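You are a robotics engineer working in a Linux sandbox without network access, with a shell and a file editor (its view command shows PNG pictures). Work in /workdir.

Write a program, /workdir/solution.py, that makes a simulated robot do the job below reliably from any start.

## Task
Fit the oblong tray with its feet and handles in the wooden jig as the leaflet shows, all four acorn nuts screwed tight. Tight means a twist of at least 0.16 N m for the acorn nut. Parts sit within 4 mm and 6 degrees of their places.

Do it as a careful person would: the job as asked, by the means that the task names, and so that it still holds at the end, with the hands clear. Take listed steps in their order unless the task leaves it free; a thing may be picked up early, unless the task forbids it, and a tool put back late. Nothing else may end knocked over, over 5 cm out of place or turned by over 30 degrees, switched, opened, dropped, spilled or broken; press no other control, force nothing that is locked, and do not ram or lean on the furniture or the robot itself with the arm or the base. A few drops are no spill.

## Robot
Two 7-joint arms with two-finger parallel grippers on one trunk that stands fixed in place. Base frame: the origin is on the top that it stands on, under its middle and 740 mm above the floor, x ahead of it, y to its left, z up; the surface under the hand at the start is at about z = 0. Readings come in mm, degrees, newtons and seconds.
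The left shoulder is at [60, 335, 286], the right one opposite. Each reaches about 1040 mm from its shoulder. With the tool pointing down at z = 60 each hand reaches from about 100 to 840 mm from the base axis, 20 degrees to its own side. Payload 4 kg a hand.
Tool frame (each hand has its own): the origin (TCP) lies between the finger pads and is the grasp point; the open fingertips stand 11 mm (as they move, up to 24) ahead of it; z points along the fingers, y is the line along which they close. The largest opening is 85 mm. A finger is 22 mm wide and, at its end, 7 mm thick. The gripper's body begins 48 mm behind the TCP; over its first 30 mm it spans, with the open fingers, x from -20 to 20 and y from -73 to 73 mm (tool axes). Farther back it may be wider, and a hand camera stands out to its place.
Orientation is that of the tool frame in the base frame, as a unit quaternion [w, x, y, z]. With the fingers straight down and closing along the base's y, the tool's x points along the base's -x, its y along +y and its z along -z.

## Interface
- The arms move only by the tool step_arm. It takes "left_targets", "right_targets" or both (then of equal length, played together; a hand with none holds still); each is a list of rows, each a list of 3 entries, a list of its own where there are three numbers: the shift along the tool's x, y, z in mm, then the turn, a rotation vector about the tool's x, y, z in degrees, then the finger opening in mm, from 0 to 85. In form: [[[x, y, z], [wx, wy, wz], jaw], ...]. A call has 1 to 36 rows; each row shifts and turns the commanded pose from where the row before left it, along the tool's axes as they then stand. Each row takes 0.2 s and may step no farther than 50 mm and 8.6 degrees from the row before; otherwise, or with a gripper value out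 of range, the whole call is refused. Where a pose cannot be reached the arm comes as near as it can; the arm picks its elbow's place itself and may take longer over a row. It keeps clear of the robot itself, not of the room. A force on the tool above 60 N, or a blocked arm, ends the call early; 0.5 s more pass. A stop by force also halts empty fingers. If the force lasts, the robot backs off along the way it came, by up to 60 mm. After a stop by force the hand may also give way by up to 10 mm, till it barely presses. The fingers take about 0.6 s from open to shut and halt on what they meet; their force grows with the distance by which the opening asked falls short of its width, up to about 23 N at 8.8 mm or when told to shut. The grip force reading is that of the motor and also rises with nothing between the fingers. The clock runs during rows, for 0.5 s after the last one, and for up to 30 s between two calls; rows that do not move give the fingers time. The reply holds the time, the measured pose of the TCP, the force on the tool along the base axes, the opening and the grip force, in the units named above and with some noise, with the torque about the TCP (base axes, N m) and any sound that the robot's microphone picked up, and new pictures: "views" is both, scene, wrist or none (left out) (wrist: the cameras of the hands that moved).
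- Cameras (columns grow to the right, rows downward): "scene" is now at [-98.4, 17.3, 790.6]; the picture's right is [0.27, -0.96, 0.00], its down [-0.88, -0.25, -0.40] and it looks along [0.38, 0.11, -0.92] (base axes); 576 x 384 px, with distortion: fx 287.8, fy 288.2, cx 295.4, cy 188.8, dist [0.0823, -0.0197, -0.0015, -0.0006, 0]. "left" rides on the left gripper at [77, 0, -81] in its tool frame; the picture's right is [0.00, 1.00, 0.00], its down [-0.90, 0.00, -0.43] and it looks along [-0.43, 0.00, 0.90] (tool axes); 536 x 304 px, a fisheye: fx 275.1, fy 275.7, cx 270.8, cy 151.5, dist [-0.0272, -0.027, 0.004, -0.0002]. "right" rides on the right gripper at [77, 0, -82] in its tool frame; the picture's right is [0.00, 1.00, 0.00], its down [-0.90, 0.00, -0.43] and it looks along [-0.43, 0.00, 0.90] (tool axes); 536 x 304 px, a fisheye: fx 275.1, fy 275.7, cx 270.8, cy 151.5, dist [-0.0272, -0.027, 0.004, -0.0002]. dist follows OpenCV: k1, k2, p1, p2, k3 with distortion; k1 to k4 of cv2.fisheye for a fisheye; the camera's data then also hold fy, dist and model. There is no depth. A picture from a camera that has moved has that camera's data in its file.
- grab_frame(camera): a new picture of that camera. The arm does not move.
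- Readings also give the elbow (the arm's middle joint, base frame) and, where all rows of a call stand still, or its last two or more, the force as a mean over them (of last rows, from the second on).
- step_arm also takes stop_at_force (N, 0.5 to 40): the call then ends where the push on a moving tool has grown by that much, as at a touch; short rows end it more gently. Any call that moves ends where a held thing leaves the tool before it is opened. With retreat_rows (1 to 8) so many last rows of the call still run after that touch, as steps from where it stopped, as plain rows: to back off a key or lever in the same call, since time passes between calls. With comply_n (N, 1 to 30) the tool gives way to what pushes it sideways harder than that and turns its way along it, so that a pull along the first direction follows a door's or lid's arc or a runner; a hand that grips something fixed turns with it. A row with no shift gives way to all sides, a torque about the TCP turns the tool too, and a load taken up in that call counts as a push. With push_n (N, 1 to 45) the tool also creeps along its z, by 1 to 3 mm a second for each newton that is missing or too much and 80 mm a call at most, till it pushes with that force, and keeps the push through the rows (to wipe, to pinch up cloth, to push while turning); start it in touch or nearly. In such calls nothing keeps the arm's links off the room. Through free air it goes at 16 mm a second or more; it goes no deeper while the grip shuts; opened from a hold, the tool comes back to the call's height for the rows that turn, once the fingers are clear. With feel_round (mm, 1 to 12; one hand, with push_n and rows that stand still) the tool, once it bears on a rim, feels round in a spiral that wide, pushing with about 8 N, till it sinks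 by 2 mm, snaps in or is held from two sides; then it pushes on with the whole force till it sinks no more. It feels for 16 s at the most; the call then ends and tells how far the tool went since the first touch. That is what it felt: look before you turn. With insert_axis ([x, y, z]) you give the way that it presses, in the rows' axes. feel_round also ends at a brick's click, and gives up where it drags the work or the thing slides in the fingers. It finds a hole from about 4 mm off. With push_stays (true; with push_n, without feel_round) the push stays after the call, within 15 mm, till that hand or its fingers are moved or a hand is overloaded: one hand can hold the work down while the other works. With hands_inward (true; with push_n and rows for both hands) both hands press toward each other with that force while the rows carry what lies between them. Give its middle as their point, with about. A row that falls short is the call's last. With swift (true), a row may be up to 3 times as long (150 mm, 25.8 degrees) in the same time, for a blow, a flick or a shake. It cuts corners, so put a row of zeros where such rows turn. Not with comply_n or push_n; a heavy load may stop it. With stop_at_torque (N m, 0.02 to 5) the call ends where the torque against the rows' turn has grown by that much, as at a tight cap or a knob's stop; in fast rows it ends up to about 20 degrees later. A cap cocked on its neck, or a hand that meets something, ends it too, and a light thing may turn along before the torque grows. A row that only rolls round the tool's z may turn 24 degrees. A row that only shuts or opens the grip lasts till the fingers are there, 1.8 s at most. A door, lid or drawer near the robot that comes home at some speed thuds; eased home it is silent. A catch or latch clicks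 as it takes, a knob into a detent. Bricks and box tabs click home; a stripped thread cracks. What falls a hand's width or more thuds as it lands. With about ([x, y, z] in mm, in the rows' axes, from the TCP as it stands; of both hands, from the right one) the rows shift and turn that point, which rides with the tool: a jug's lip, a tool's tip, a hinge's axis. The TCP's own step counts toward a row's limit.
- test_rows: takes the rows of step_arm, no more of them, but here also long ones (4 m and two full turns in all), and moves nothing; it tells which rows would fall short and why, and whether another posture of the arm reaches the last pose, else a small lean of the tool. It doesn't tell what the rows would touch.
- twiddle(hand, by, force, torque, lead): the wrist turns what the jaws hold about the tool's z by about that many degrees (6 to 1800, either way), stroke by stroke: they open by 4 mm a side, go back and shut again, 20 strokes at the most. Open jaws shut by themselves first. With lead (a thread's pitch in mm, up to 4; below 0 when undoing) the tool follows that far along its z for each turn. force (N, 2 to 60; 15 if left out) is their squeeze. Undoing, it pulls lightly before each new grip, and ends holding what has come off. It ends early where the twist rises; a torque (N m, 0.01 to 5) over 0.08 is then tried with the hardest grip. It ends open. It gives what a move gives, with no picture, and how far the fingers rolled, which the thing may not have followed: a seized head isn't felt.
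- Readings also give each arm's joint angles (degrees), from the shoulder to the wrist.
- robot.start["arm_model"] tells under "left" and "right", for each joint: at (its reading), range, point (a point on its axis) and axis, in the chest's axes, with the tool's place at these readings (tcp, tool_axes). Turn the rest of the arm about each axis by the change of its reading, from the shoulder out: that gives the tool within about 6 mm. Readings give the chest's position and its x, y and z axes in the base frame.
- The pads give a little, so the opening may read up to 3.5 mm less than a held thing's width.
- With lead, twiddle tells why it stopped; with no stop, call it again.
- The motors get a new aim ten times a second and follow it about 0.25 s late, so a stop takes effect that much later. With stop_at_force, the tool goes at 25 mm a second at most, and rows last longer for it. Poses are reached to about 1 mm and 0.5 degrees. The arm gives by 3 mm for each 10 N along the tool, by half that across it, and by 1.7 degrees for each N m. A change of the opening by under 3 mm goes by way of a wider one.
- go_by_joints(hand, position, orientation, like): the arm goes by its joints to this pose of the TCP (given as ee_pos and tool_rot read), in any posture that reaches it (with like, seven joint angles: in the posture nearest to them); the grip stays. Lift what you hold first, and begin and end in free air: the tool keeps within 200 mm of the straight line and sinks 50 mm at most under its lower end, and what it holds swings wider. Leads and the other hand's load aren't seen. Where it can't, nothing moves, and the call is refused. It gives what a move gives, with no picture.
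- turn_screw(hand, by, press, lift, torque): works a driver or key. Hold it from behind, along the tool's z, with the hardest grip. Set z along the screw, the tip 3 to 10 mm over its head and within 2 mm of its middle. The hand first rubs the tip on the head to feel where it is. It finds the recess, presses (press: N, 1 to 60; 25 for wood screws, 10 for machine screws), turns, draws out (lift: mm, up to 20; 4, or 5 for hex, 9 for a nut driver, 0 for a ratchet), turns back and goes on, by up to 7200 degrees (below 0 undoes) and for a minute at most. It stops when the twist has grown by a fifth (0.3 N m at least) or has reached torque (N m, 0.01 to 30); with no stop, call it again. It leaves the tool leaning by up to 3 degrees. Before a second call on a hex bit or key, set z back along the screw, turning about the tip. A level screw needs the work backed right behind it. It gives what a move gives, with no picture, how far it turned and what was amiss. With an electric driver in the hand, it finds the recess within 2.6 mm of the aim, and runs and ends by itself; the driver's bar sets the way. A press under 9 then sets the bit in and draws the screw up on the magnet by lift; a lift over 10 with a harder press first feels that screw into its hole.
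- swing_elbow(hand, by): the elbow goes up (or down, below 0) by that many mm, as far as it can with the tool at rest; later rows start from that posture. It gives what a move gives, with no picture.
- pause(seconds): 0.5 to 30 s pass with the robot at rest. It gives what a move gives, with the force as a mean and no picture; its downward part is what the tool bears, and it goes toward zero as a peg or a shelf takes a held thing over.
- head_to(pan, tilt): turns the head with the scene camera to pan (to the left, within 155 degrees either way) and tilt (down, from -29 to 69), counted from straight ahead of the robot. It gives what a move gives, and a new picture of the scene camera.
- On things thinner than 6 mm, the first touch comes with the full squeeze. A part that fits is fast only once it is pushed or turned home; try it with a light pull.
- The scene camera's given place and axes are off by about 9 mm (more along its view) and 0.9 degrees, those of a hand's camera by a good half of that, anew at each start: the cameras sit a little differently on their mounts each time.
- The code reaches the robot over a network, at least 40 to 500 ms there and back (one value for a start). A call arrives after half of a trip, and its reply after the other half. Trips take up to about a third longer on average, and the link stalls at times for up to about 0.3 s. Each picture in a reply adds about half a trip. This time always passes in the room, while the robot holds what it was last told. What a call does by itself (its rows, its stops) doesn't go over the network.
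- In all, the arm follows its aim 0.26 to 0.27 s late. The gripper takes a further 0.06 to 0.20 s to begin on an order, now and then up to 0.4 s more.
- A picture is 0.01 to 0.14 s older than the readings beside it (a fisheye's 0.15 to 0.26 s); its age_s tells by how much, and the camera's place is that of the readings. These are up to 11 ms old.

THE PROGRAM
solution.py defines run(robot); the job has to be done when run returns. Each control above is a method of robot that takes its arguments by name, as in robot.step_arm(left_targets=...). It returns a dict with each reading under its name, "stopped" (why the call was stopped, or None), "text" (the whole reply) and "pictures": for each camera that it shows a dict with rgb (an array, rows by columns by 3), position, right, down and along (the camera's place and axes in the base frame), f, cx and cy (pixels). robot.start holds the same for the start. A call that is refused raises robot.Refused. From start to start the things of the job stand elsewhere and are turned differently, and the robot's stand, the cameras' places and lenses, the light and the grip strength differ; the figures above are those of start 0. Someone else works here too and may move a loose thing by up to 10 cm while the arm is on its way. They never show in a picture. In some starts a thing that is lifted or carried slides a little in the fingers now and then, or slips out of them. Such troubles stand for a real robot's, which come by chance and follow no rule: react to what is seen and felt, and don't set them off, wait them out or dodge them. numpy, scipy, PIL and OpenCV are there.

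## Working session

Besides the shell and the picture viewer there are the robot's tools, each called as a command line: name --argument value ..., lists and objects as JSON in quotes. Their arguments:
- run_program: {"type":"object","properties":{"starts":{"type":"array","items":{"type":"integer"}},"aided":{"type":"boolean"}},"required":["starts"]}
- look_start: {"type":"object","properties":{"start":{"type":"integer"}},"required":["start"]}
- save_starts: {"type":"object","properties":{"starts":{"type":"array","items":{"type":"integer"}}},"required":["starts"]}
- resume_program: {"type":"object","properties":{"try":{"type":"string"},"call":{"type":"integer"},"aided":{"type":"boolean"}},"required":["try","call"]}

Start 0 reads:
time: 0.0
left_ee_pos: [443.1, 122.3, 326.6]
left_tool_rot: [0.0, 0.001, 1.0, -0.001]
left_force: [0.2, 0.3, -0.2]
left_wrist_torque: [-0.01, 0.01, 0.03]
left_gripper_width: 85.2
left_gripper_force: 0.0
left_joint angles: [-0.2, 22.5, -42.7, 81.0, 15.1, 82.3, 137.7]
left_elbow: [218.5, 337.4, 675.4]
right_ee_pos: [460.2, -289.7, 289.4]
right_tool_rot: [0.001, 0.0, 1.0, 0.0]
right_force: [0.0, -0.4, -0.3]
right_wrist_torque: [0.0, 0.03, 0.0]
right_gripper_width: 85.2
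right_gripper_force: 0.0
right_joint angles: [-43.1, 38.6, -85.6, 92.0, 38.7, 85.6, 135.2]
right_elbow: [241.4, -513.4, 617.6]
chest position: [-0.0, 0.1, 285.7]
chest axes: [[1.0, 0.0, 0.0], [0.0, 1.0, 0.0], [0.0, 0.0, 1.0]]
head pan, tilt: [15.7, 66.4]
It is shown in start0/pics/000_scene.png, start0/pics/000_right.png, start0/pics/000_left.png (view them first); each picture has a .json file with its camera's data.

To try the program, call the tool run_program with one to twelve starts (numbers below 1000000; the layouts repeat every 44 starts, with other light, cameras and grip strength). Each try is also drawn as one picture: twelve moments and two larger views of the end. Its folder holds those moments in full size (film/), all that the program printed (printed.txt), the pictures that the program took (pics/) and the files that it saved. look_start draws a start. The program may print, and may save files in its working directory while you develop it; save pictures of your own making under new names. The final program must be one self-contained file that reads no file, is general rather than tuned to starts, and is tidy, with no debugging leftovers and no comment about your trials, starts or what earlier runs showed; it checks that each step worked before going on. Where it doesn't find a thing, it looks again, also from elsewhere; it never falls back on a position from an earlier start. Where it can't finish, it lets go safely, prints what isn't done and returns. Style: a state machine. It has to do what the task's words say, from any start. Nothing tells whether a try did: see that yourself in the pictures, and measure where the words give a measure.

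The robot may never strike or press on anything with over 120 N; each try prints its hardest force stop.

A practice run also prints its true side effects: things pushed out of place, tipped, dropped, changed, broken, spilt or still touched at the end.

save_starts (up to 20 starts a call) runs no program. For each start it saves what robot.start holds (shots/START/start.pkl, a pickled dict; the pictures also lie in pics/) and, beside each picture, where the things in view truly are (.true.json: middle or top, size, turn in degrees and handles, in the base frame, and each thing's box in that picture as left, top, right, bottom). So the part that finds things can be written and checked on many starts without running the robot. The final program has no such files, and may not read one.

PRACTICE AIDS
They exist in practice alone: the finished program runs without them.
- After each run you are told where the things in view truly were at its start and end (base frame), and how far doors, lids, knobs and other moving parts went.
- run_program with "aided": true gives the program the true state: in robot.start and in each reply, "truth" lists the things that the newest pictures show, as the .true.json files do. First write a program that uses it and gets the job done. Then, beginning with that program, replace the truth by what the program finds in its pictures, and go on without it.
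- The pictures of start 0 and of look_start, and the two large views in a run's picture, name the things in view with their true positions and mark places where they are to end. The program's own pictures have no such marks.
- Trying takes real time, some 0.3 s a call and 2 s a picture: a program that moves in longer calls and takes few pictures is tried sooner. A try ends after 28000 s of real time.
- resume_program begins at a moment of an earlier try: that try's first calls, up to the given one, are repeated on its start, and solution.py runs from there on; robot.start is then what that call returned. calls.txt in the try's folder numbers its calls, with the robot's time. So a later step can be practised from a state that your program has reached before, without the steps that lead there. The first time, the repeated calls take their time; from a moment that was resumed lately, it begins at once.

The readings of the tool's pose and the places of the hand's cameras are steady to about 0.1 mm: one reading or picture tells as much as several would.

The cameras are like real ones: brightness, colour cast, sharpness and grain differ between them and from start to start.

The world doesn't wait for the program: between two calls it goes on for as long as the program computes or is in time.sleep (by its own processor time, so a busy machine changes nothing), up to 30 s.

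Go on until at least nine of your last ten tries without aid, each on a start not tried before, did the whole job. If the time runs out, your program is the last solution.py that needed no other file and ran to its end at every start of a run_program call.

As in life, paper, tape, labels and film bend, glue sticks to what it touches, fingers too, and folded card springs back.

```bash
cd /workdir; ls -laR . | head -50; nproc; free -g; python3 -V; python3 -c "import cv2, scipy, numpy; print(cv2.__version__, scipy.__version__, numpy.__version__)"
```

```text
.:
total 16
drwxr-xr-x  4 agent agent 4096 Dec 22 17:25 .
drwxr-xr-x 22 root  root  4096 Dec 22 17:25 ..
drwxr-xr-x  2 agent agent 4096 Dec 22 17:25 pics
drwxr-xr-x  3 agent agent 4096 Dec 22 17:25 start0

./pics:
total 8
drwxr-xr-x 2 agent agent 4096 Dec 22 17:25 .
drwxr-xr-x 4 agent agent 4096 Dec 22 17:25 ..

./start0:
total 12
drwxr-xr-x 3 agent agent 4096 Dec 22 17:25 .
drwxr-xr-x 4 agent agent 4096 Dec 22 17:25 ..
drwxr-xr-x 2 agent agent 4096 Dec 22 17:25 pics

./start0/pics:
total 752
drwxr-xr-x 2 agent agent   4096 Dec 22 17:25 .
drwxr-xr-x 3 agent agent   4096 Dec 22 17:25 ..
-rw-r--r-- 1 agent agent    270 Jan  1  1970 000_left.json
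-rw-r--r-- 1 agent agent 227531 Jan  1  1970 000_left.png
-rw-r--r-- 1 agent agent    269 Jan  1  1970 000_right.json
-rw-r--r-- 1 agent agent 209478 Jan  1  1970 000_right.png
-rw-r--r-- 1 agent agent    274 Jan  1  1970 000_scene.json
-rw-r--r-- 1 agent agent 307142 Jan  1  1970 000_scene.png
2
               total        used        free      shared  buff/cache   available
Mem:               3           0           3           0           0           3
Swap:              0           0           0
Python 3.13.15
4.12.0 1.16.1 2.3.5
```

View /workdir/start0/pics/000_scene.png

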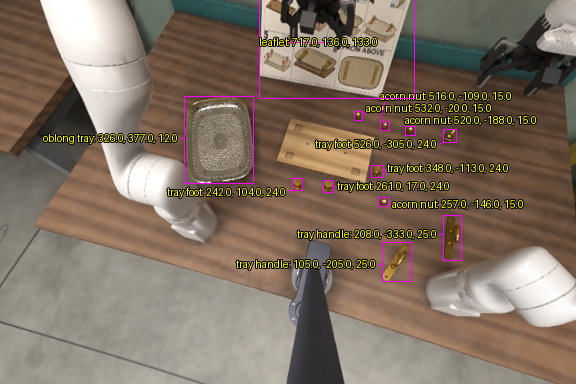

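View /workdir/start0/pics/000_right.png

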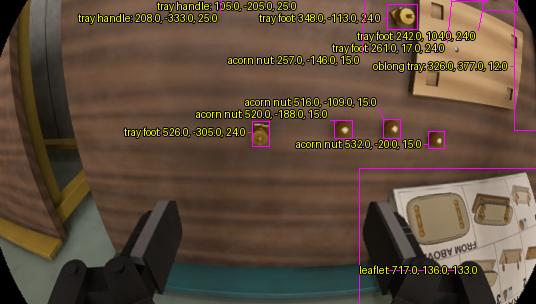

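View /workdir/start0/pics/000_left.png

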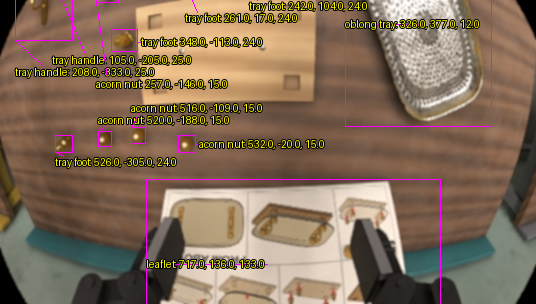

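save_starts --starts '[0,1,2,3,4,5,6,7,8,9,10,11,12,13,14,15,16,17,18,19]'

```text
shots/0: start.pkl, pics/000_scene.true.json, pics/000_right.true.json, pics/000_left.true.json
shots/1: start.pkl, pics/000_scene.true.json, pics/000_right.true.json, pics/000_left.true.json
shots/2: start.pkl, pics/000_scene.true.json, pics/000_right.true.json, pics/000_left.true.json
shots/3: start.pkl, pics/000_scene.true.json, pics/000_right.true.json, pics/000_left.true.json
shots/4: start.pkl, pics/000_scene.true.json, pics/000_right.true.json, pics/000_left.true.json
shots/5: start.pkl, pics/000_scene.true.json, pics/000_right.true.json, pics/000_left.true.json
shots/6: start.pkl, pics/000_scene.true.json, pics/000_right.true.json, pics/000_left.true.json
shots/7: start.pkl, pics/000_scene.true.json, pics/000_right.true.json, pics/000_left.true.json
shots/8: start.pkl, pics/000_scene.true.json, pics/000_right.true.json, pics/000_left.true.json
shots/9: start.pkl, pics/000_scene.true.json, pics/000_right.true.json, pics/000_left.true.json
shots/10: start.pkl, pics/000_scene.true.json, pics/000_right.true.json, pics/000_left.true.json
shots/11: start.pkl, pics/000_scene.true.json, pics/000_right.true.json, pics/000_left.true.json
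shots/12: start.pkl, pics/000_scene.true.json, pics/000_right.true.json, pics/000_left.true.json
shots/13: start.pkl, pics/000_scene.true.json, pics/000_right.true.json, pics/000_left.true.json
shots/14: start.pkl, pics/000_scene.true.json, pics/000_right.true.json, pics/000_left.true.json
shots/15: start.pkl, pics/000_scene.true.json, pics/000_right.true.json, pics/000_left.true.json
shots/16: start.pkl, pics/000_scene.true.json, pics/000_right.true.json, pics/000_left.true.json
shots/17: start.pkl, pics/000_scene.true.json, pics/000_right.true.json, pics/000_left.true.json
shots/18: start.pkl, pics/000_scene.true.json, pics/000_right.true.json, pics/000_left.true.json
shots/19: start.pkl, pics/000_scene.true.json, pics/000_right.true.json, pics/000_left.true.json
```

```bash
cd /workdir; cat start0/pics/*.json; ls -R shots | head -40
```

```text
{"position": [365.6, 122.9, 409.2], "right": [-0.0001, 1.0, -0.0027], "down": [0.9027, 0.0012, 0.4302], "along": [0.4302, -0.0024, -0.9027], "f": 275.1, "cx": 270.8, "cy": 151.5, "fy": 275.7, "dist": [-0.0272, -0.027, 0.004, -0.0002], "model": "fisheye", "age_s": 0.219}{"position": [382.3, -289.2, 370.9], "right": [-0.0004, 1.0, -0.0013], "down": [0.9024, 0.0009, 0.431], "along": [0.431, -0.0011, -0.9024], "f": 275.1, "cx": 270.8, "cy": 151.5, "fy": 275.7, "dist": [-0.0272, -0.027, 0.004, -0.0002], "model": "fisheye", "age_s": 0.226}{"position": [-98.4, 17.3, 790.6], "right": [0.2714, -0.9625, 0.0], "down": [-0.8822, -0.2488, -0.3999], "along": [0.3849, 0.1085, -0.9166], "f": 287.8, "cx": 295.4, "cy": 188.8, "fy": 288.2, "dist": [0.0823, -0.0197, -0.0015, -0.0006, 0], "model": "radial", "age_s": 0.025}shots:
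0
1
10
11
12
13
14
15
16
17
18
19
2
3
4
5
6
7
8
9

shots/0:
pics
start.pkl

shots/0/pics:
000_left.json
000_left.png
000_left.true.json
000_right.json
000_right.png
000_right.true.json
000_scene.json
000_scene.png
000_scene.true.json

shots/1:
pics
start.pkl
```

```bash
cd /workdir; cat shots/0/pics/000_scene.true.json; echo; python3 -c "
import pickle
d=pickle.load(open('shots/0/start.pkl','rb'))
for k,v in d.items():
    if k=='pictures':
        for c,p in v.items(): print(c,{a:(b.shape if hasattr(b,'shape') else b) for a,b in p.items()})
    else: print(k,':',v)
"
```

```text
{"time_s": 0.0, "things": [{"name": "tray foot", "centre": [242.0, 104.0, 24.0], "size": [23.0, 23.0, 47.0], "yaw": -92.0, "tilt": 0, "foot_top_z": [0.0, 47.0], "box": [292, 178, 302, 190]}, {"name": "tray foot", "centre": [261.0, 17.0, 24.0], "size": [23.0, 23.0, 47.0], "yaw": 95.0, "tilt": 0, "foot_top_z": [0.0, 47.0], "box": [323, 180, 333, 192]}, {"name": "tray foot", "centre": [348.0, -113.0, 24.0], "size": [23.0, 23.0, 47.0], "yaw": -56.0, "tilt": 0, "foot_top_z": [0.0, 47.0], "box": [371, 165, 383, 177]}, {"name": "tray foot", "centre": [526.0, -305.0, 24.0], "size": [23.0, 23.0, 47.0], "yaw": 172.0, "tilt": 0, "foot_top_z": [0.0, 47.0], "box": [443, 129, 456, 142]}, {"name": "oblong tray", "centre": [326.0, 377.0, 12.0], "size": [300.0, 200.0, 24.0], "yaw": 25.0, "tilt": 0, "foot_top_z": [0.0, 24.0], "box": [184, 96, 253, 183]}, {"name": "tray handle", "centre": [105.0, -205.0, 25.0], "size": [20.0, 124.0, 50.0], "yaw": -114.0, "tilt": 0, "foot_top_z": [0.0, 51.0], "box": [382, 242, 411, 281]}, {"name": "tray handle", "centre": [208.0, -333.0, 25.0], "size": [20.0, 124.0, 50.0], "yaw": 89.0, "tilt": 0, "foot_top_z": [0.0, 51.0], "box": [443, 215, 461, 260]}, {"name": "acorn nut", "centre":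 [520.0, -188.0, 15.0], "size": [24.0, 24.0, 29.0], "yaw": -7.0, "tilt": 0, "foot_top_z": [0.0, 29.0], "box": [405, 126, 415, 135]}, {"name": "acorn nut", "centre": [257.0, -146.0, 15.0], "size": [24.0, 24.0, 29.0], "yaw": 94.0, "tilt": 0, "foot_top_z": [0.0, 29.0], "box": [378, 197, 388, 206]}, {"name": "acorn nut", "centre": [532.0, -20.0, 15.0], "size": [24.0, 24.0, 29.0], "yaw": -94.0, "tilt": 0, "foot_top_z": [0.0, 29.0], "box": [354, 111, 362, 120]}, {"name": "acorn nut", "centre": [516.0, -109.0, 15.0], "size": [24.0, 24.0, 29.0], "yaw": -133.0, "tilt": 0, "foot_top_z": [0.0, 29.0], "box": [380, 121, 389, 130]}, {"name": "leaflet", "centre": [717.0, 136.0, 133.0], "size": [420.0, 193.0, 265.0], "yaw": -88.0, "tilt": 0, "foot_top_z": [0.0, 265.0], "box": [259, -10, 414, 98]}]}
stopped : None
text : time: 0.0
left_ee_pos: [443.1, 122.3, 326.6]
left_tool_rot: [0.0, 0.001, 1.0, -0.001]
left_force: [0.2, 0.3, -0.2]
left_wrist_torque: [-0.01, 0.01, 0.03]
left_gripper_width: 85.2
left_gripper_force: 0.0
left_joint angles: [-0.2, 22.5, -42.7, 81.0, 15.1, 82.3, 137.7]
left_elbow: [218.5, 337.4, 675.4]
right_ee_pos: [460.2, -289.7, 289.4]
right_tool_rot: [0.001, 0.0, 1.0, 0.0]
right_force: [0.0, -0.4, -0.3]
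right_wrist_torque: [0.0, 0.03, 0.0]
right_gripper_width: 85.2
right_gripper_force: 0.0
right_joint angles: [-43.1, 38.6, -85.6, 92.0, 38.7, 85.6, 135.2]
right_elbow: [241.4, -513.4, 617.6]
chest position: [-0.0, 0.1, 285.7]
chest axes: [[1.0, 0.0, 0.0], [0.0, 1.0, 0.0], [0.0, 0.0, 1.0]]
head pan, tilt: [15.7, 66.4]
time : 0.0
left_ee_pos : [443.1, 122.3, 326.6]
left_tool_rot : [0.0, 0.001, 1.0, -0.001]
left_force : [0.2, 0.3, -0.2]
left_wrist_torque : [-0.01, 0.01, 0.03]
left_gripper_width : 85.2
left_gripper_force : 0.0
left_joint angles : [-0.2, 22.5, -42.7, 81.0, 15.1, 82.3, 137.7]
left_elbow : [218.5, 337.4, 675.4]
right_ee_pos : [460.2, -289.7, 289.4]
right_tool_rot : [0.001, 0.0, 1.0, 0.0]
right_force : [0.0, -0.4, -0.3]
right_wrist_torque : [0.0, 0.03, 0.0]
right_gripper_width : 85.2
right_gripper_force : 0.0
right_joint angles : [-43.1, 38.6, -85.6, 92.0, 38.7, 85.6, 135.2]
right_elbow : [241.4, -513.4, 617.6]
chest position : [-0.0, 0.1, 285.7]
chest axes : [[1.0, 0.0, 0.0], [0.0, 1.0, 0.0], [0.0, 0.0, 1.0]]
head pan, tilt : [15.7, 66.4]
scene {'position': (3,), 'right': (3,), 'down': (3,), 'along': (3,), 'f': 287.8, 'cx': 295.4, 'cy': 188.8, 'fy': 288.2, 'dist': (5,), 'model': 'radial', 'age_s': 0.025, 'rgb': (384, 576, 3)}
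right {'position': (3,), 'right': (3,), 'down': (3,), 'along': (3,), 'f': 275.1, 'cx': 270.8, 'cy': 151.5, 'fy': 275.7, 'dist': (4,), 'model': 'fisheye', 'age_s': 0.226, 'rgb': (304, 536, 3)}
left {'position': (3,), 'right': (3,), 'down': (3,), 'along': (3,), 'f': 275.1, 'cx': 270.8, 'cy': 151.5, 'fy': 275.7, 'dist': (4,), 'model': 'fisheye', 'age_s': 0.219, 'rgb': (304, 536, 3)}
arm_model : {'left': {'at': [-0.17, 22.5, -42.72, 80.97, 15.13, 82.3, 137.7], 'range': [[-175.0, 175.0], [-126.0, 126.0], [-175.0, 175.0], [2.0, 145.0], [-175.0, 175.0], [-117.0, 117.0], [-175.0, 175.0]], 'point': [[60.0, 330.0, -128.3], [60.0, 335.4, 0.0], [140.5, 342.0, 194.4], [217.0, 337.5, 390.4], [365.7, 193.6, 364.4], [443.1, 122.8, 350.4], [443.1, 122.4, 182.9]], 'axis': [[0.0, 0.0, -1.0], [-0.003, 1.0, 0.0], [0.3826, 0.0011, 0.9239], [0.6246, 0.7366, -0.2596], [0.7324, -0.6678, -0.1326], [0.6737, 0.739, -0.0009], [0.0004, -0.0015, -1.0]], 'slides': [False, False, False, False, False, False, False], 'tcp': [443.1, 122.2, 40.9], 'tool_axes': [[-1.0, 0.0009, -0.0004], [0.0009, 1.0, -0.0015], [0.0004, -0.0015, -1.0]]}, 'right': {'at': [-43.09, 38.63, -85.6, 92.0, 38.65, 85.64, 135.25], 'range': [[-175.0, 175.0], [-126.0, 126.0], [-175.0, 175.0], [2.0, 145.0], [-175.0, 175.0], [-117.0, 117.0], [-175.0, 175.0]], 'point': [[60.0, -330.0, -128.3], [56.3, -333.9, 0.0], [147.9, -428.3, 164.4], [240.5, -514.3, 332.7], [384.9, -364.3, 321.0], [459.8, -289.8, 313.0], [459.9, -289.7, 145.6]], 'axis': [[0.0, 0.0, 1.0], [0.6831, 0.7303, 0.0], [-0.4559, 0.4265, -0.7812], [-0.5164, 0.5881, 0.6225], [-0.7086, -0.7016, 0.0752], [-0.7037, 0.7105, -0.0005], [-0.001, -0.0003, 1.0]], 'slides': [False, False, False, False, False, False, False], 'tcp': [460.0, -289.6, 3.5], 'tool_axes': [[-1.0, 0.0005, -0.001],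 [0.0005, 1.0, 0.0003], [0.001, 0.0003, -1.0]]}}
```

save_starts --starts '[20,21,22,23,24,25,26,27,28,29]'

```text
shots/20: start.pkl, pics/000_scene.true.json, pics/000_right.true.json, pics/000_left.true.json
shots/21: start.pkl, pics/000_scene.true.json, pics/000_right.true.json, pics/000_left.true.json
shots/22: start.pkl, pics/000_scene.true.json, pics/000_right.true.json, pics/000_left.true.json
shots/23: start.pkl, pics/000_scene.true.json, pics/000_right.true.json, pics/000_left.true.json
shots/24: start.pkl, pics/000_scene.true.json, pics/000_right.true.json, pics/000_left.true.json
shots/25: start.pkl, pics/000_scene.true.json, pics/000_right.true.json, pics/000_left.true.json
shots/26: start.pkl, pics/000_scene.true.json, pics/000_right.true.json, pics/000_left.true.json
shots/27: start.pkl, pics/000_scene.true.json, pics/000_right.true.json, pics/000_left.true.json
shots/28: start.pkl, pics/000_scene.true.json, pics/000_right.true.json, pics/000_left.true.json
shots/29: start.pkl, pics/000_scene.true.json, pics/000_right.true.json, pics/000_left.true.json
```

```bash
cd /workdir; mkdir -p tmp; cat > tmp/mont.py <<'E'
import sys, cv2, numpy as np
def mont(files, out, cols=3, scale=1.0):
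    ims=[cv2.imread(f) if isinstance(f,str) else f for f in files]
    ims=[cv2.resize(i,None,fx=scale,fy=scale,interpolation=cv2.INTER_CUBIC) for i in ims]
    h=max(i.shape[0] for i in ims); w=max(i.shape[1] for i in ims)
    rows=(len(ims)+cols-1)//cols
    M=np.zeros((rows*h,cols*w,3),np.uint8)
    for k,i in enumerate(ims):
        M[(k//cols)*h:(k//cols)*h+i.shape[0],(k%cols)*w:(k%cols)*w+i.shape[1]]=i
    cv2.imwrite(out,M)
if __name__=='__main__':
    mont(sys.argv[4:],sys.argv[1],int(sys.argv[2]),float(sys.argv[3]))
E
python3 tmp/mont.py tmp/m.png 3 1 shots/{0,1,2,3,4,5,6,7,8,9,10,11}/pics/000_scene.png
python3 tmp/mont.py tmp/m2.png 1 3 shots/0/pics/000_left.png shots/0/pics/000_right.png
```

```text
(no output)
```

View /workdir/tmp/m.png

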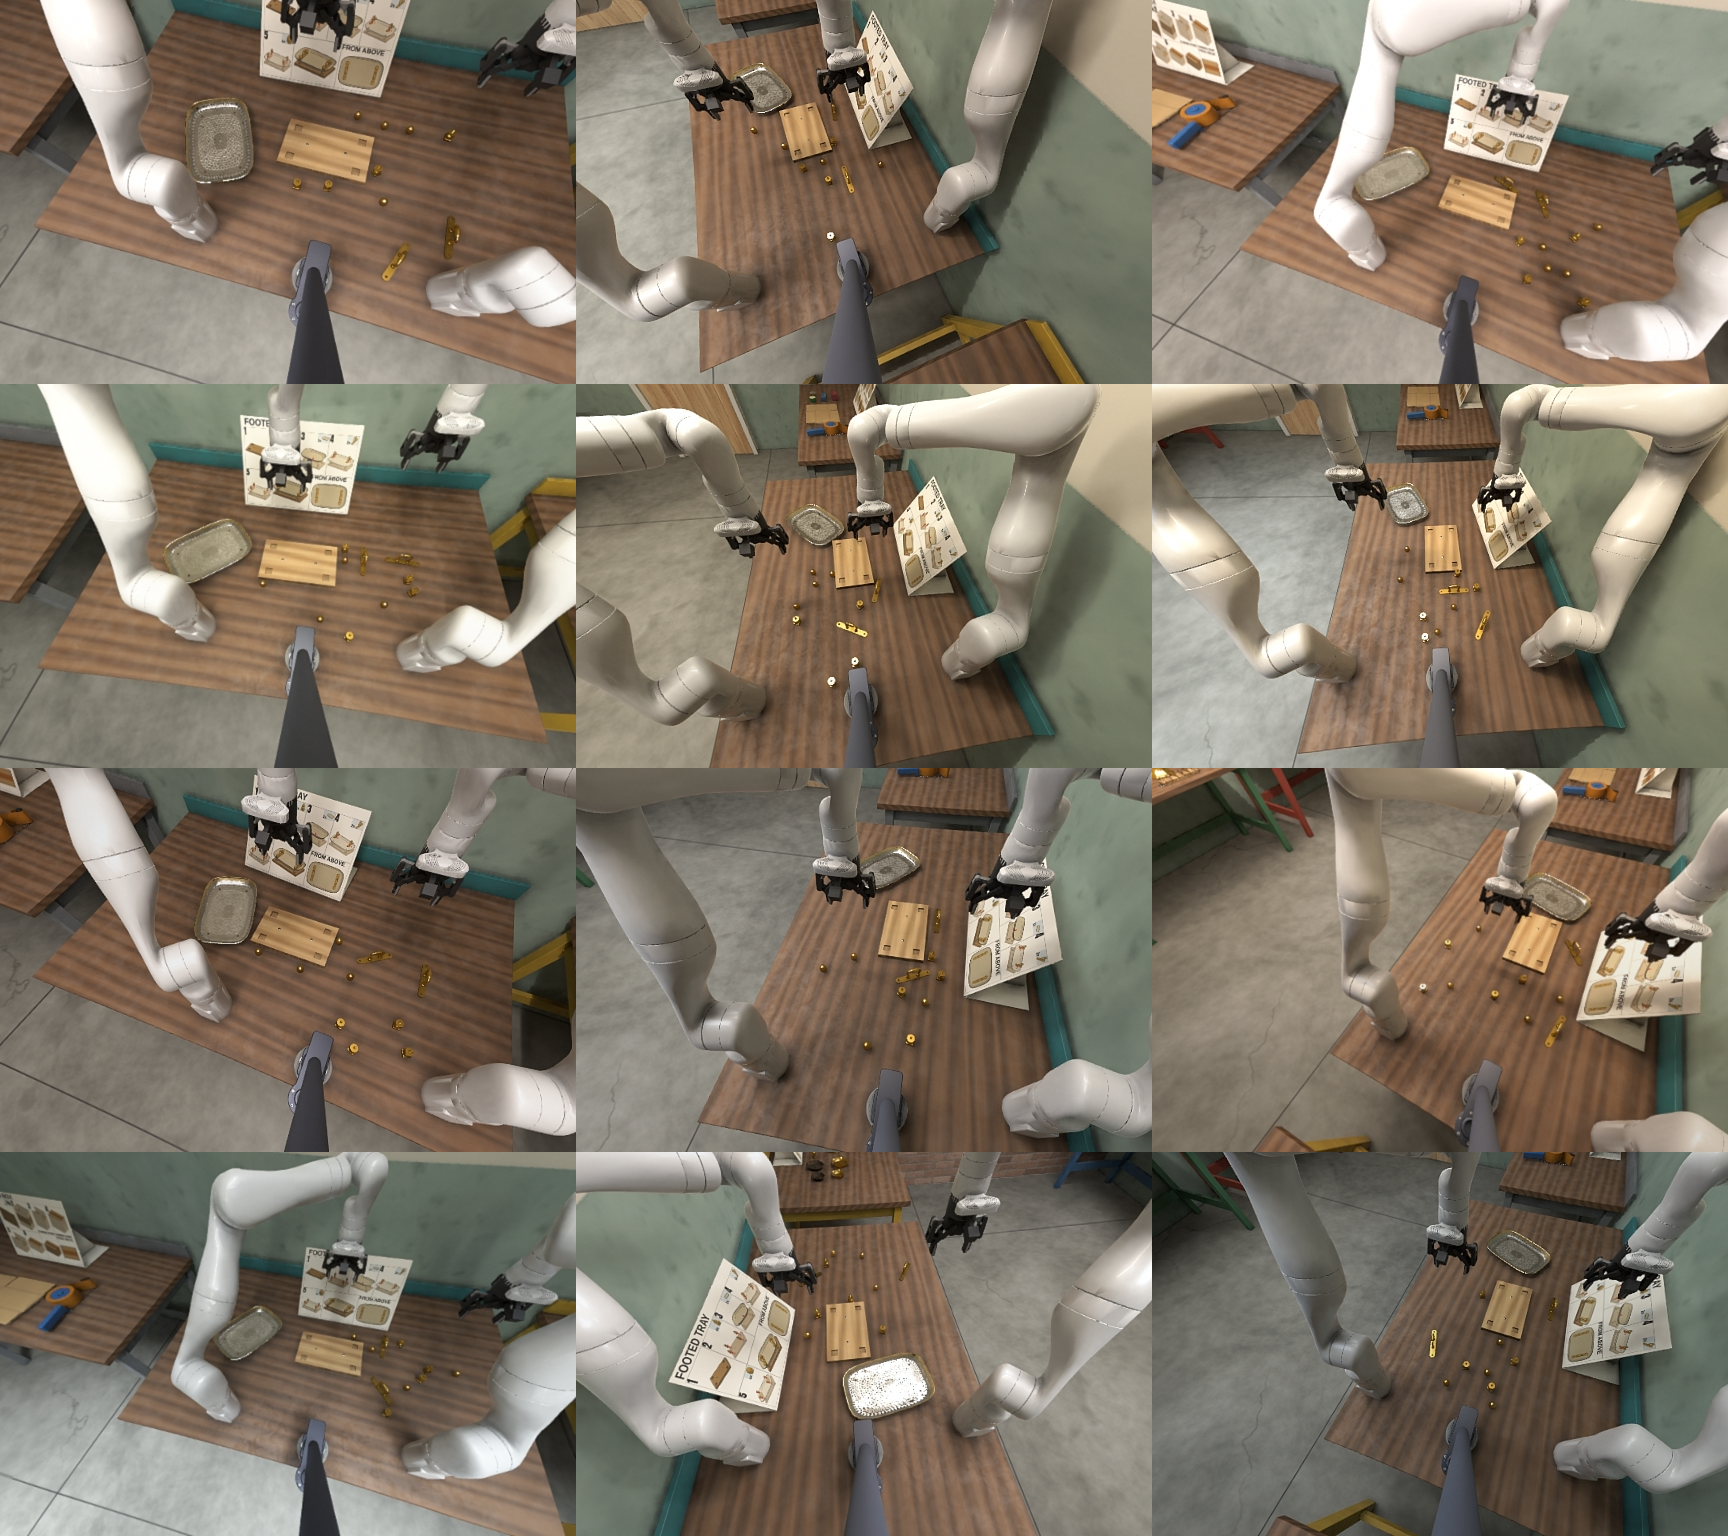

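View /workdir/tmp/m2.png

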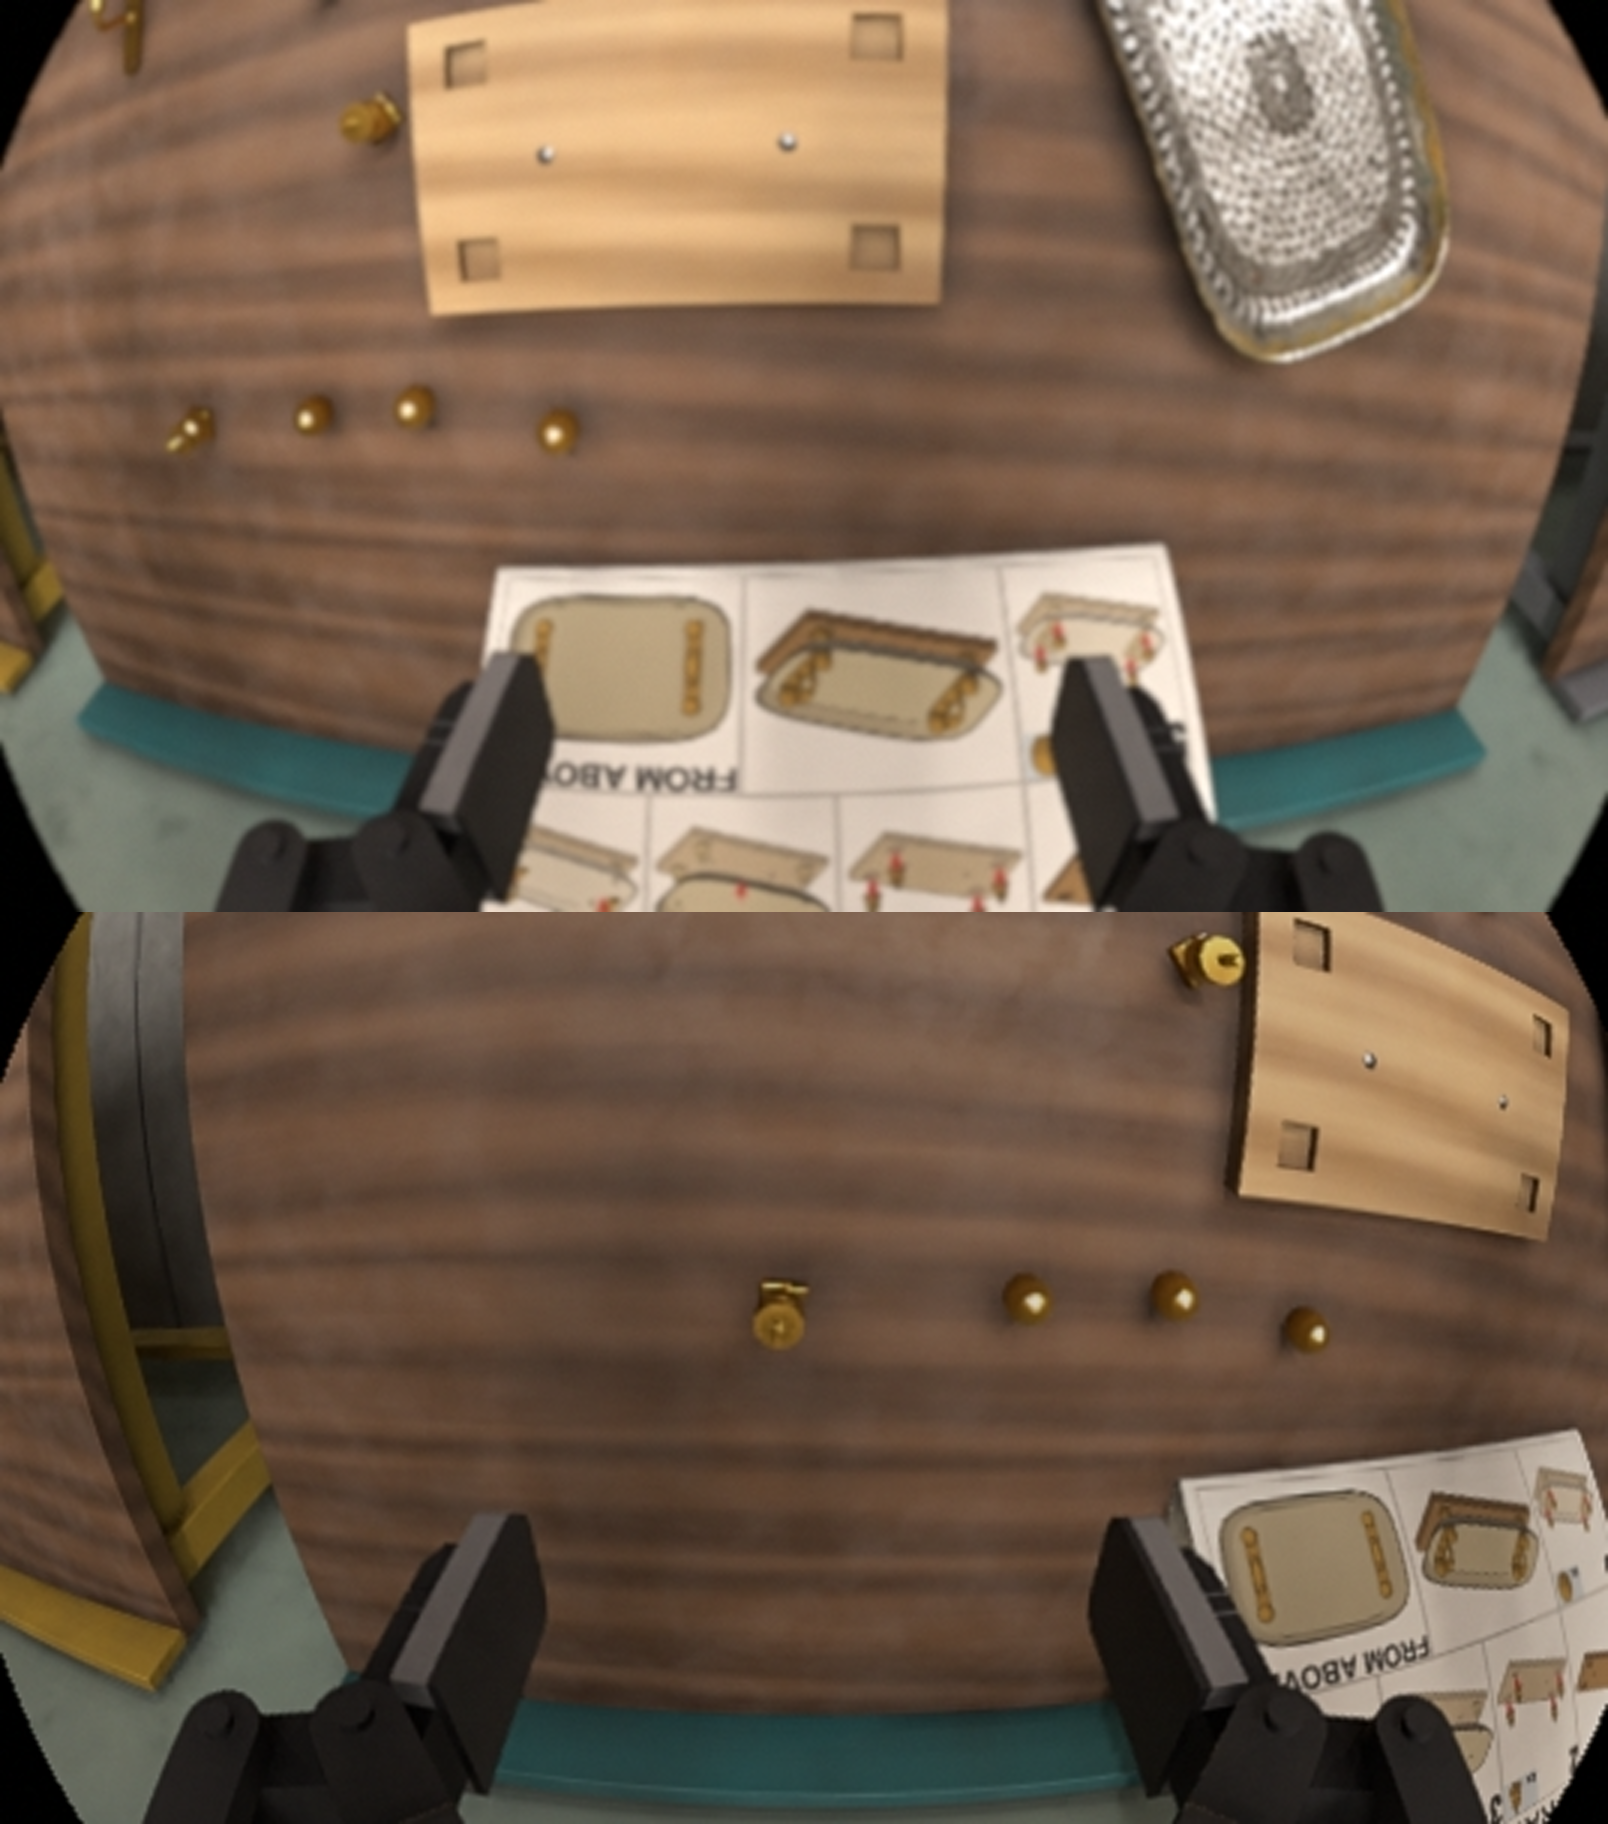

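```bash
cd /workdir; cat > tmp/lay.py <<'E'
import json,glob,numpy as np,cv2,pickle
ims=[]
for s in range(30):
    th={}
    for f in glob.glob(f'shots/{s}/pics/*.true.json'):
        for t in json.load(open(f))['things']:
            th[(t['name'],tuple(t['centre']))]=t
    d=pickle.load(open(f'shots/{s}/start.pkl','rb'))
    im=np.full((330,400,3),255,np.uint8)
    P=lambda x,y:(int(200-y*0.27),int(290-x*0.27))
    for t in th.values():
        c=np.array(t['centre'][:2]);a=np.radians(t['yaw']);R=np.array([[np.cos(a),-np.sin(a)],[np.sin(a),np.cos(a)]])
        pts=[c+R@np.array([i*t['size'][0]/2,j*t['size'][1]/2]) for i,j in((1,1),(1,-1),(-1,-1),(-1,1))]
        col={'tray foot':(0,0,255),'acorn nut':(255,0,0),'tray handle':(0,150,0),'oblong tray':(0,0,0)}.get(t['name'],(150,150,150))
        cv2.polylines(im,[np.array([P(*p) for p in pts])],True,col,1)
    for y in(335,-335,0): cv2.circle(im,P(60 if y else 0,y),12,(100,100,100),1)
    for h in('left','right'): cv2.drawMarker(im,P(*d[h+'_ee_pos'][:2]),(200,0,200),0,8)
    cv2.putText(im,str(s),(5,15),0,0.5,(0,0,0));cv2.rectangle(im,(0,0),(399,329),(0,0,0))
    ims.append(im)
    from collections import Counter
    print(s,dict(Counter(k[0] for k in th)),{(t['name'],tuple(t['size']),t['tilt']) for t in th.values()} if s<3 else {t['tilt'] for t in th.values()},d['head pan, tilt'],d['chest position'],d['left_ee_pos'][2],d['right_ee_pos'][2], d['pictures']['scene']['position'])
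import sys;sys.path.insert(0,'tmp')
from mont import mont
mont(ims,'tmp/m.png',5,1)
E
python3 tmp/lay.py
```

```text
0 {'tray foot': 4, 'oblong tray': 1, 'tray handle': 2, 'acorn nut': 4, 'leaflet': 1} {('oblong tray', (300.0, 200.0, 24.0), 0), ('acorn nut', (24.0, 24.0, 29.0), 0), ('tray foot', (23.0, 23.0, 47.0), 0), ('leaflet', (420.0, 193.0, 265.0), 0), ('tray handle', (20.0, 124.0, 50.0), 0)} [15.7, 66.4] [-0.0, 0.1, 285.7] 326.6 289.4 [-98.4  17.3 790.6]
1 {'tray foot': 4, 'oblong tray': 1, 'tray handle': 2, 'acorn nut': 4, 'leaflet': 1} {('oblong tray', (300.0, 200.0, 24.0), 0), ('acorn nut', (24.0, 24.0, 29.0), 0), ('tray foot', (23.0, 23.0, 47.0), 0), ('leaflet', (420.0, 193.0, 265.0), 0), ('tray handle', (20.0, 124.0, 50.0), 0)} [-18.8, 65.5] [0.1, -0.0, 285.8] 258.0 287.0 [-98.1 -21.1 791.7]
2 {'tray foot': 4, 'oblong tray': 1, 'tray handle': 2, 'acorn nut': 4, 'leaflet': 1} {('oblong tray', (300.0, 200.0, 24.0), 0), ('acorn nut', (24.0, 24.0, 29.0), 0), ('tray foot', (23.0, 23.0, 47.0), 0), ('leaflet', (420.0, 193.0, 265.0), 0), ('tray handle', (20.0, 124.0, 50.0), 0)} [18.0, 57.4] [0.1, 0.1, 285.8] 286.4 276.2 [-87.3  23.7 801.7]
3 {'tray foot': 4, 'oblong tray': 1, 'tray handle': 2, 'acorn nut': 4, 'leaflet': 1} {0} [7.1, 63.2] [-0.1, -0.1, 285.8] 247.5 302.3 [-91.9   8.5 794.3]
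4 {'tray foot': 4, 'oblong tray': 1, 'tray handle': 2, 'acorn nut': 4, 'leaflet': 1} {0} [-8.8, 55.5] [-0.1, 0.0, 285.8] 287.3 267.6 [-82.2 -12.  804.2]
5 {'tray foot': 4, 'oblong tray': 1, 'tray handle': 2, 'acorn nut': 4, 'leaflet': 1} {0} [-5.3, 58.1] [0.1, 0.1, 285.9] 306.8 243.5 [-84.8  -7.  800.7]
6 {'tray foot': 4, 'oblong tray': 1, 'tray handle': 2, 'acorn nut': 4, 'leaflet': 1} {0} [20.7, 62.5] [-0.1, -0.1, 285.7] 333.8 267.8 [-94.8  24.6 795.2]
7 {'tray foot': 4, 'oblong tray': 1, 'tray handle': 2, 'acorn nut': 4, 'leaflet': 1} {0} [10.9, 55.3] [-0.1, 0.1, 285.9] 296.1 322.7 [-82.3  15.  804.6]
8 {'tray foot': 4, 'oblong tray': 1, 'tray handle': 2, 'acorn nut': 4, 'leaflet': 1} {0} [26.8, 55.6] [-0.1, 0.1, 285.9] 255.6 298.2 [-89.8  35.5 804.2]
9 {'tray foot': 4, 'oblong tray': 1, 'tray handle': 2, 'acorn nut': 4, 'leaflet': 1} {0} [13.3, 57.3] [-0.1, -0.0, 285.8] 278.9 265.1 [-85.5  17.6 801.8]
10 {'tray foot': 4, 'oblong tray': 1, 'tray handle': 2, 'acorn nut': 4, 'leaflet': 1} {0} [-6.5, 57.9] [-0.0, -0.1, 285.9] 262.7 345.5 [-84.7  -8.7 801. ]
11 {'tray foot': 4, 'oblong tray': 1, 'tray handle': 2, 'acorn nut': 4, 'leaflet': 1} {0} [19.5, 61.6] [0.0, 0.2, 285.9] 287.8 284.4 [-93.2  23.7 796.2]
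12 {'tray foot': 4, 'oblong tray': 1, 'tray handle': 2, 'acorn nut': 4, 'leaflet': 1} {0} [-4.0, 64.1] [-0.1, -0.1, 285.7] 269.9 240.7 [-92.7  -4.7 793.3]
13 {'tray foot': 4, 'oblong tray': 1, 'tray handle': 2, 'acorn nut': 4, 'leaflet': 1} {0} [27.9, 60.1] [0.0, 0.1, 285.8] 348.7 267.9 [-95.6  34.1 798.1]
14 {'tray foot': 4, 'oblong tray': 1, 'tray handle': 2, 'acorn nut': 4, 'leaflet': 1} {0} [1.5, 60.5] [0.1, 0.1, 285.8] 335.3 284.2 [-87.7   2.  797.6]
15 {'tray foot': 3, 'oblong tray': 1, 'tray handle': 2, 'acorn nut': 4, 'leaflet': 1} {0} [0.2, 64.2] [-0.1, 0.0, 285.9] 255.2 290.5 [-9.280e+01  3.000e-01  7.931e+02]
16 {'tray foot': 4, 'oblong tray': 1, 'tray handle': 2, 'acorn nut': 4, 'leaflet': 1} {0} [3.9, 62.5] [-0.1, 0.2, 285.8] 307.8 280.0 [-90.6   4.7 795.1]
17 {'tray foot': 4, 'oblong tray': 1, 'tray handle': 2, 'acorn nut': 4, 'leaflet': 1} {0} [-16.6, 68.8] [-0.1, 0.1, 285.8] 255.5 315.8 [-102.   -17.3  788.1]
18 {'tray foot': 4, 'oblong tray': 1, 'tray handle': 2, 'acorn nut': 4, 'leaflet': 1} {0} [11.0, 66.2] [0.1, 0.1, 285.8] 240.2 318.5 [-96.8  12.4 790.8]
19 {'tray foot': 4, 'oblong tray': 1, 'tray handle': 2, 'acorn nut': 4, 'leaflet': 1} {0} [7.2, 60.6] [-0.1, -0.1, 285.8] 283.9 274.6 [-88.4   9.  797.4]
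20 {'tray foot': 4, 'oblong tray': 1, 'tray handle': 2, 'acorn nut': 4, 'leaflet': 1} {0} [-1.8, 56.7] [-0.2, -0.2, 285.6] 256.5 318.0 [-82.8  -2.4 802.6]
21 {'tray foot': 4, 'oblong tray': 1, 'tray handle': 2, 'acorn nut': 4, 'leaflet': 1} {0} [0.9, 56.6] [0.1, 0.0, 285.9] 277.7 284.9 [-82.6   1.2 802.8]
22 {'tray foot': 4, 'oblong tray': 1, 'tray handle': 2, 'acorn nut': 4, 'leaflet': 1} {0} [4.5, 64.6] [0.0, -0.1, 285.9] 308.3 260.0 [-93.6   5.3 792.7]
23 {'tray foot': 4, 'oblong tray': 1, 'tray handle': 2, 'acorn nut': 4, 'leaflet': 1} {0} [13.6, 53.4] [0.0, -0.1, 285.8] 253.6 276.7 [-81.   19.2 807.1]
24 {'tray foot': 4, 'oblong tray': 1, 'tray handle': 2, 'acorn nut': 4, 'leaflet': 1} {0} [-0.4, 59.2] [0.0, 0.0, 285.8] 307.7 241.7 [-8.580e+01 -5.000e-01  7.993e+02]
25 {'tray foot': 4, 'oblong tray': 1, 'tray handle': 2, 'acorn nut': 4, 'leaflet': 1} {0} [8.1, 55.5] [0.1, -0.1, 285.8] 242.2 329.3 [-82.   11.1 804.2]
26 {'tray foot': 4, 'oblong tray': 1, 'tray handle': 2, 'acorn nut': 4, 'leaflet': 1} {0} [7.7, 62.3] [0.1, 0.1, 285.8] 296.2 243.3 [-90.8   9.3 795.4]
27 {'tray foot': 4, 'oblong tray': 1, 'tray handle': 2, 'acorn nut': 4, 'leaflet': 1} {0} [11.1, 64.7] [0.3, -0.1, 285.9] 306.0 304.7 [-94.7  12.8 792.6]
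28 {'tray foot': 4, 'oblong tray': 1, 'tray handle': 2, 'acorn nut': 4, 'leaflet': 1} {0} [-4.0, 67.7] [0.1, 0.1, 285.7] 321.3 299.6 [-98.   -4.3 789.2]
29 {'tray foot': 4, 'oblong tray': 1, 'tray handle': 2, 'acorn nut': 4, 'leaflet': 1} {0} [-11.7, 59.0] [0.0, -0.0, 285.9] 336.0 307.4 [-87.2 -15.1 799.6]
```

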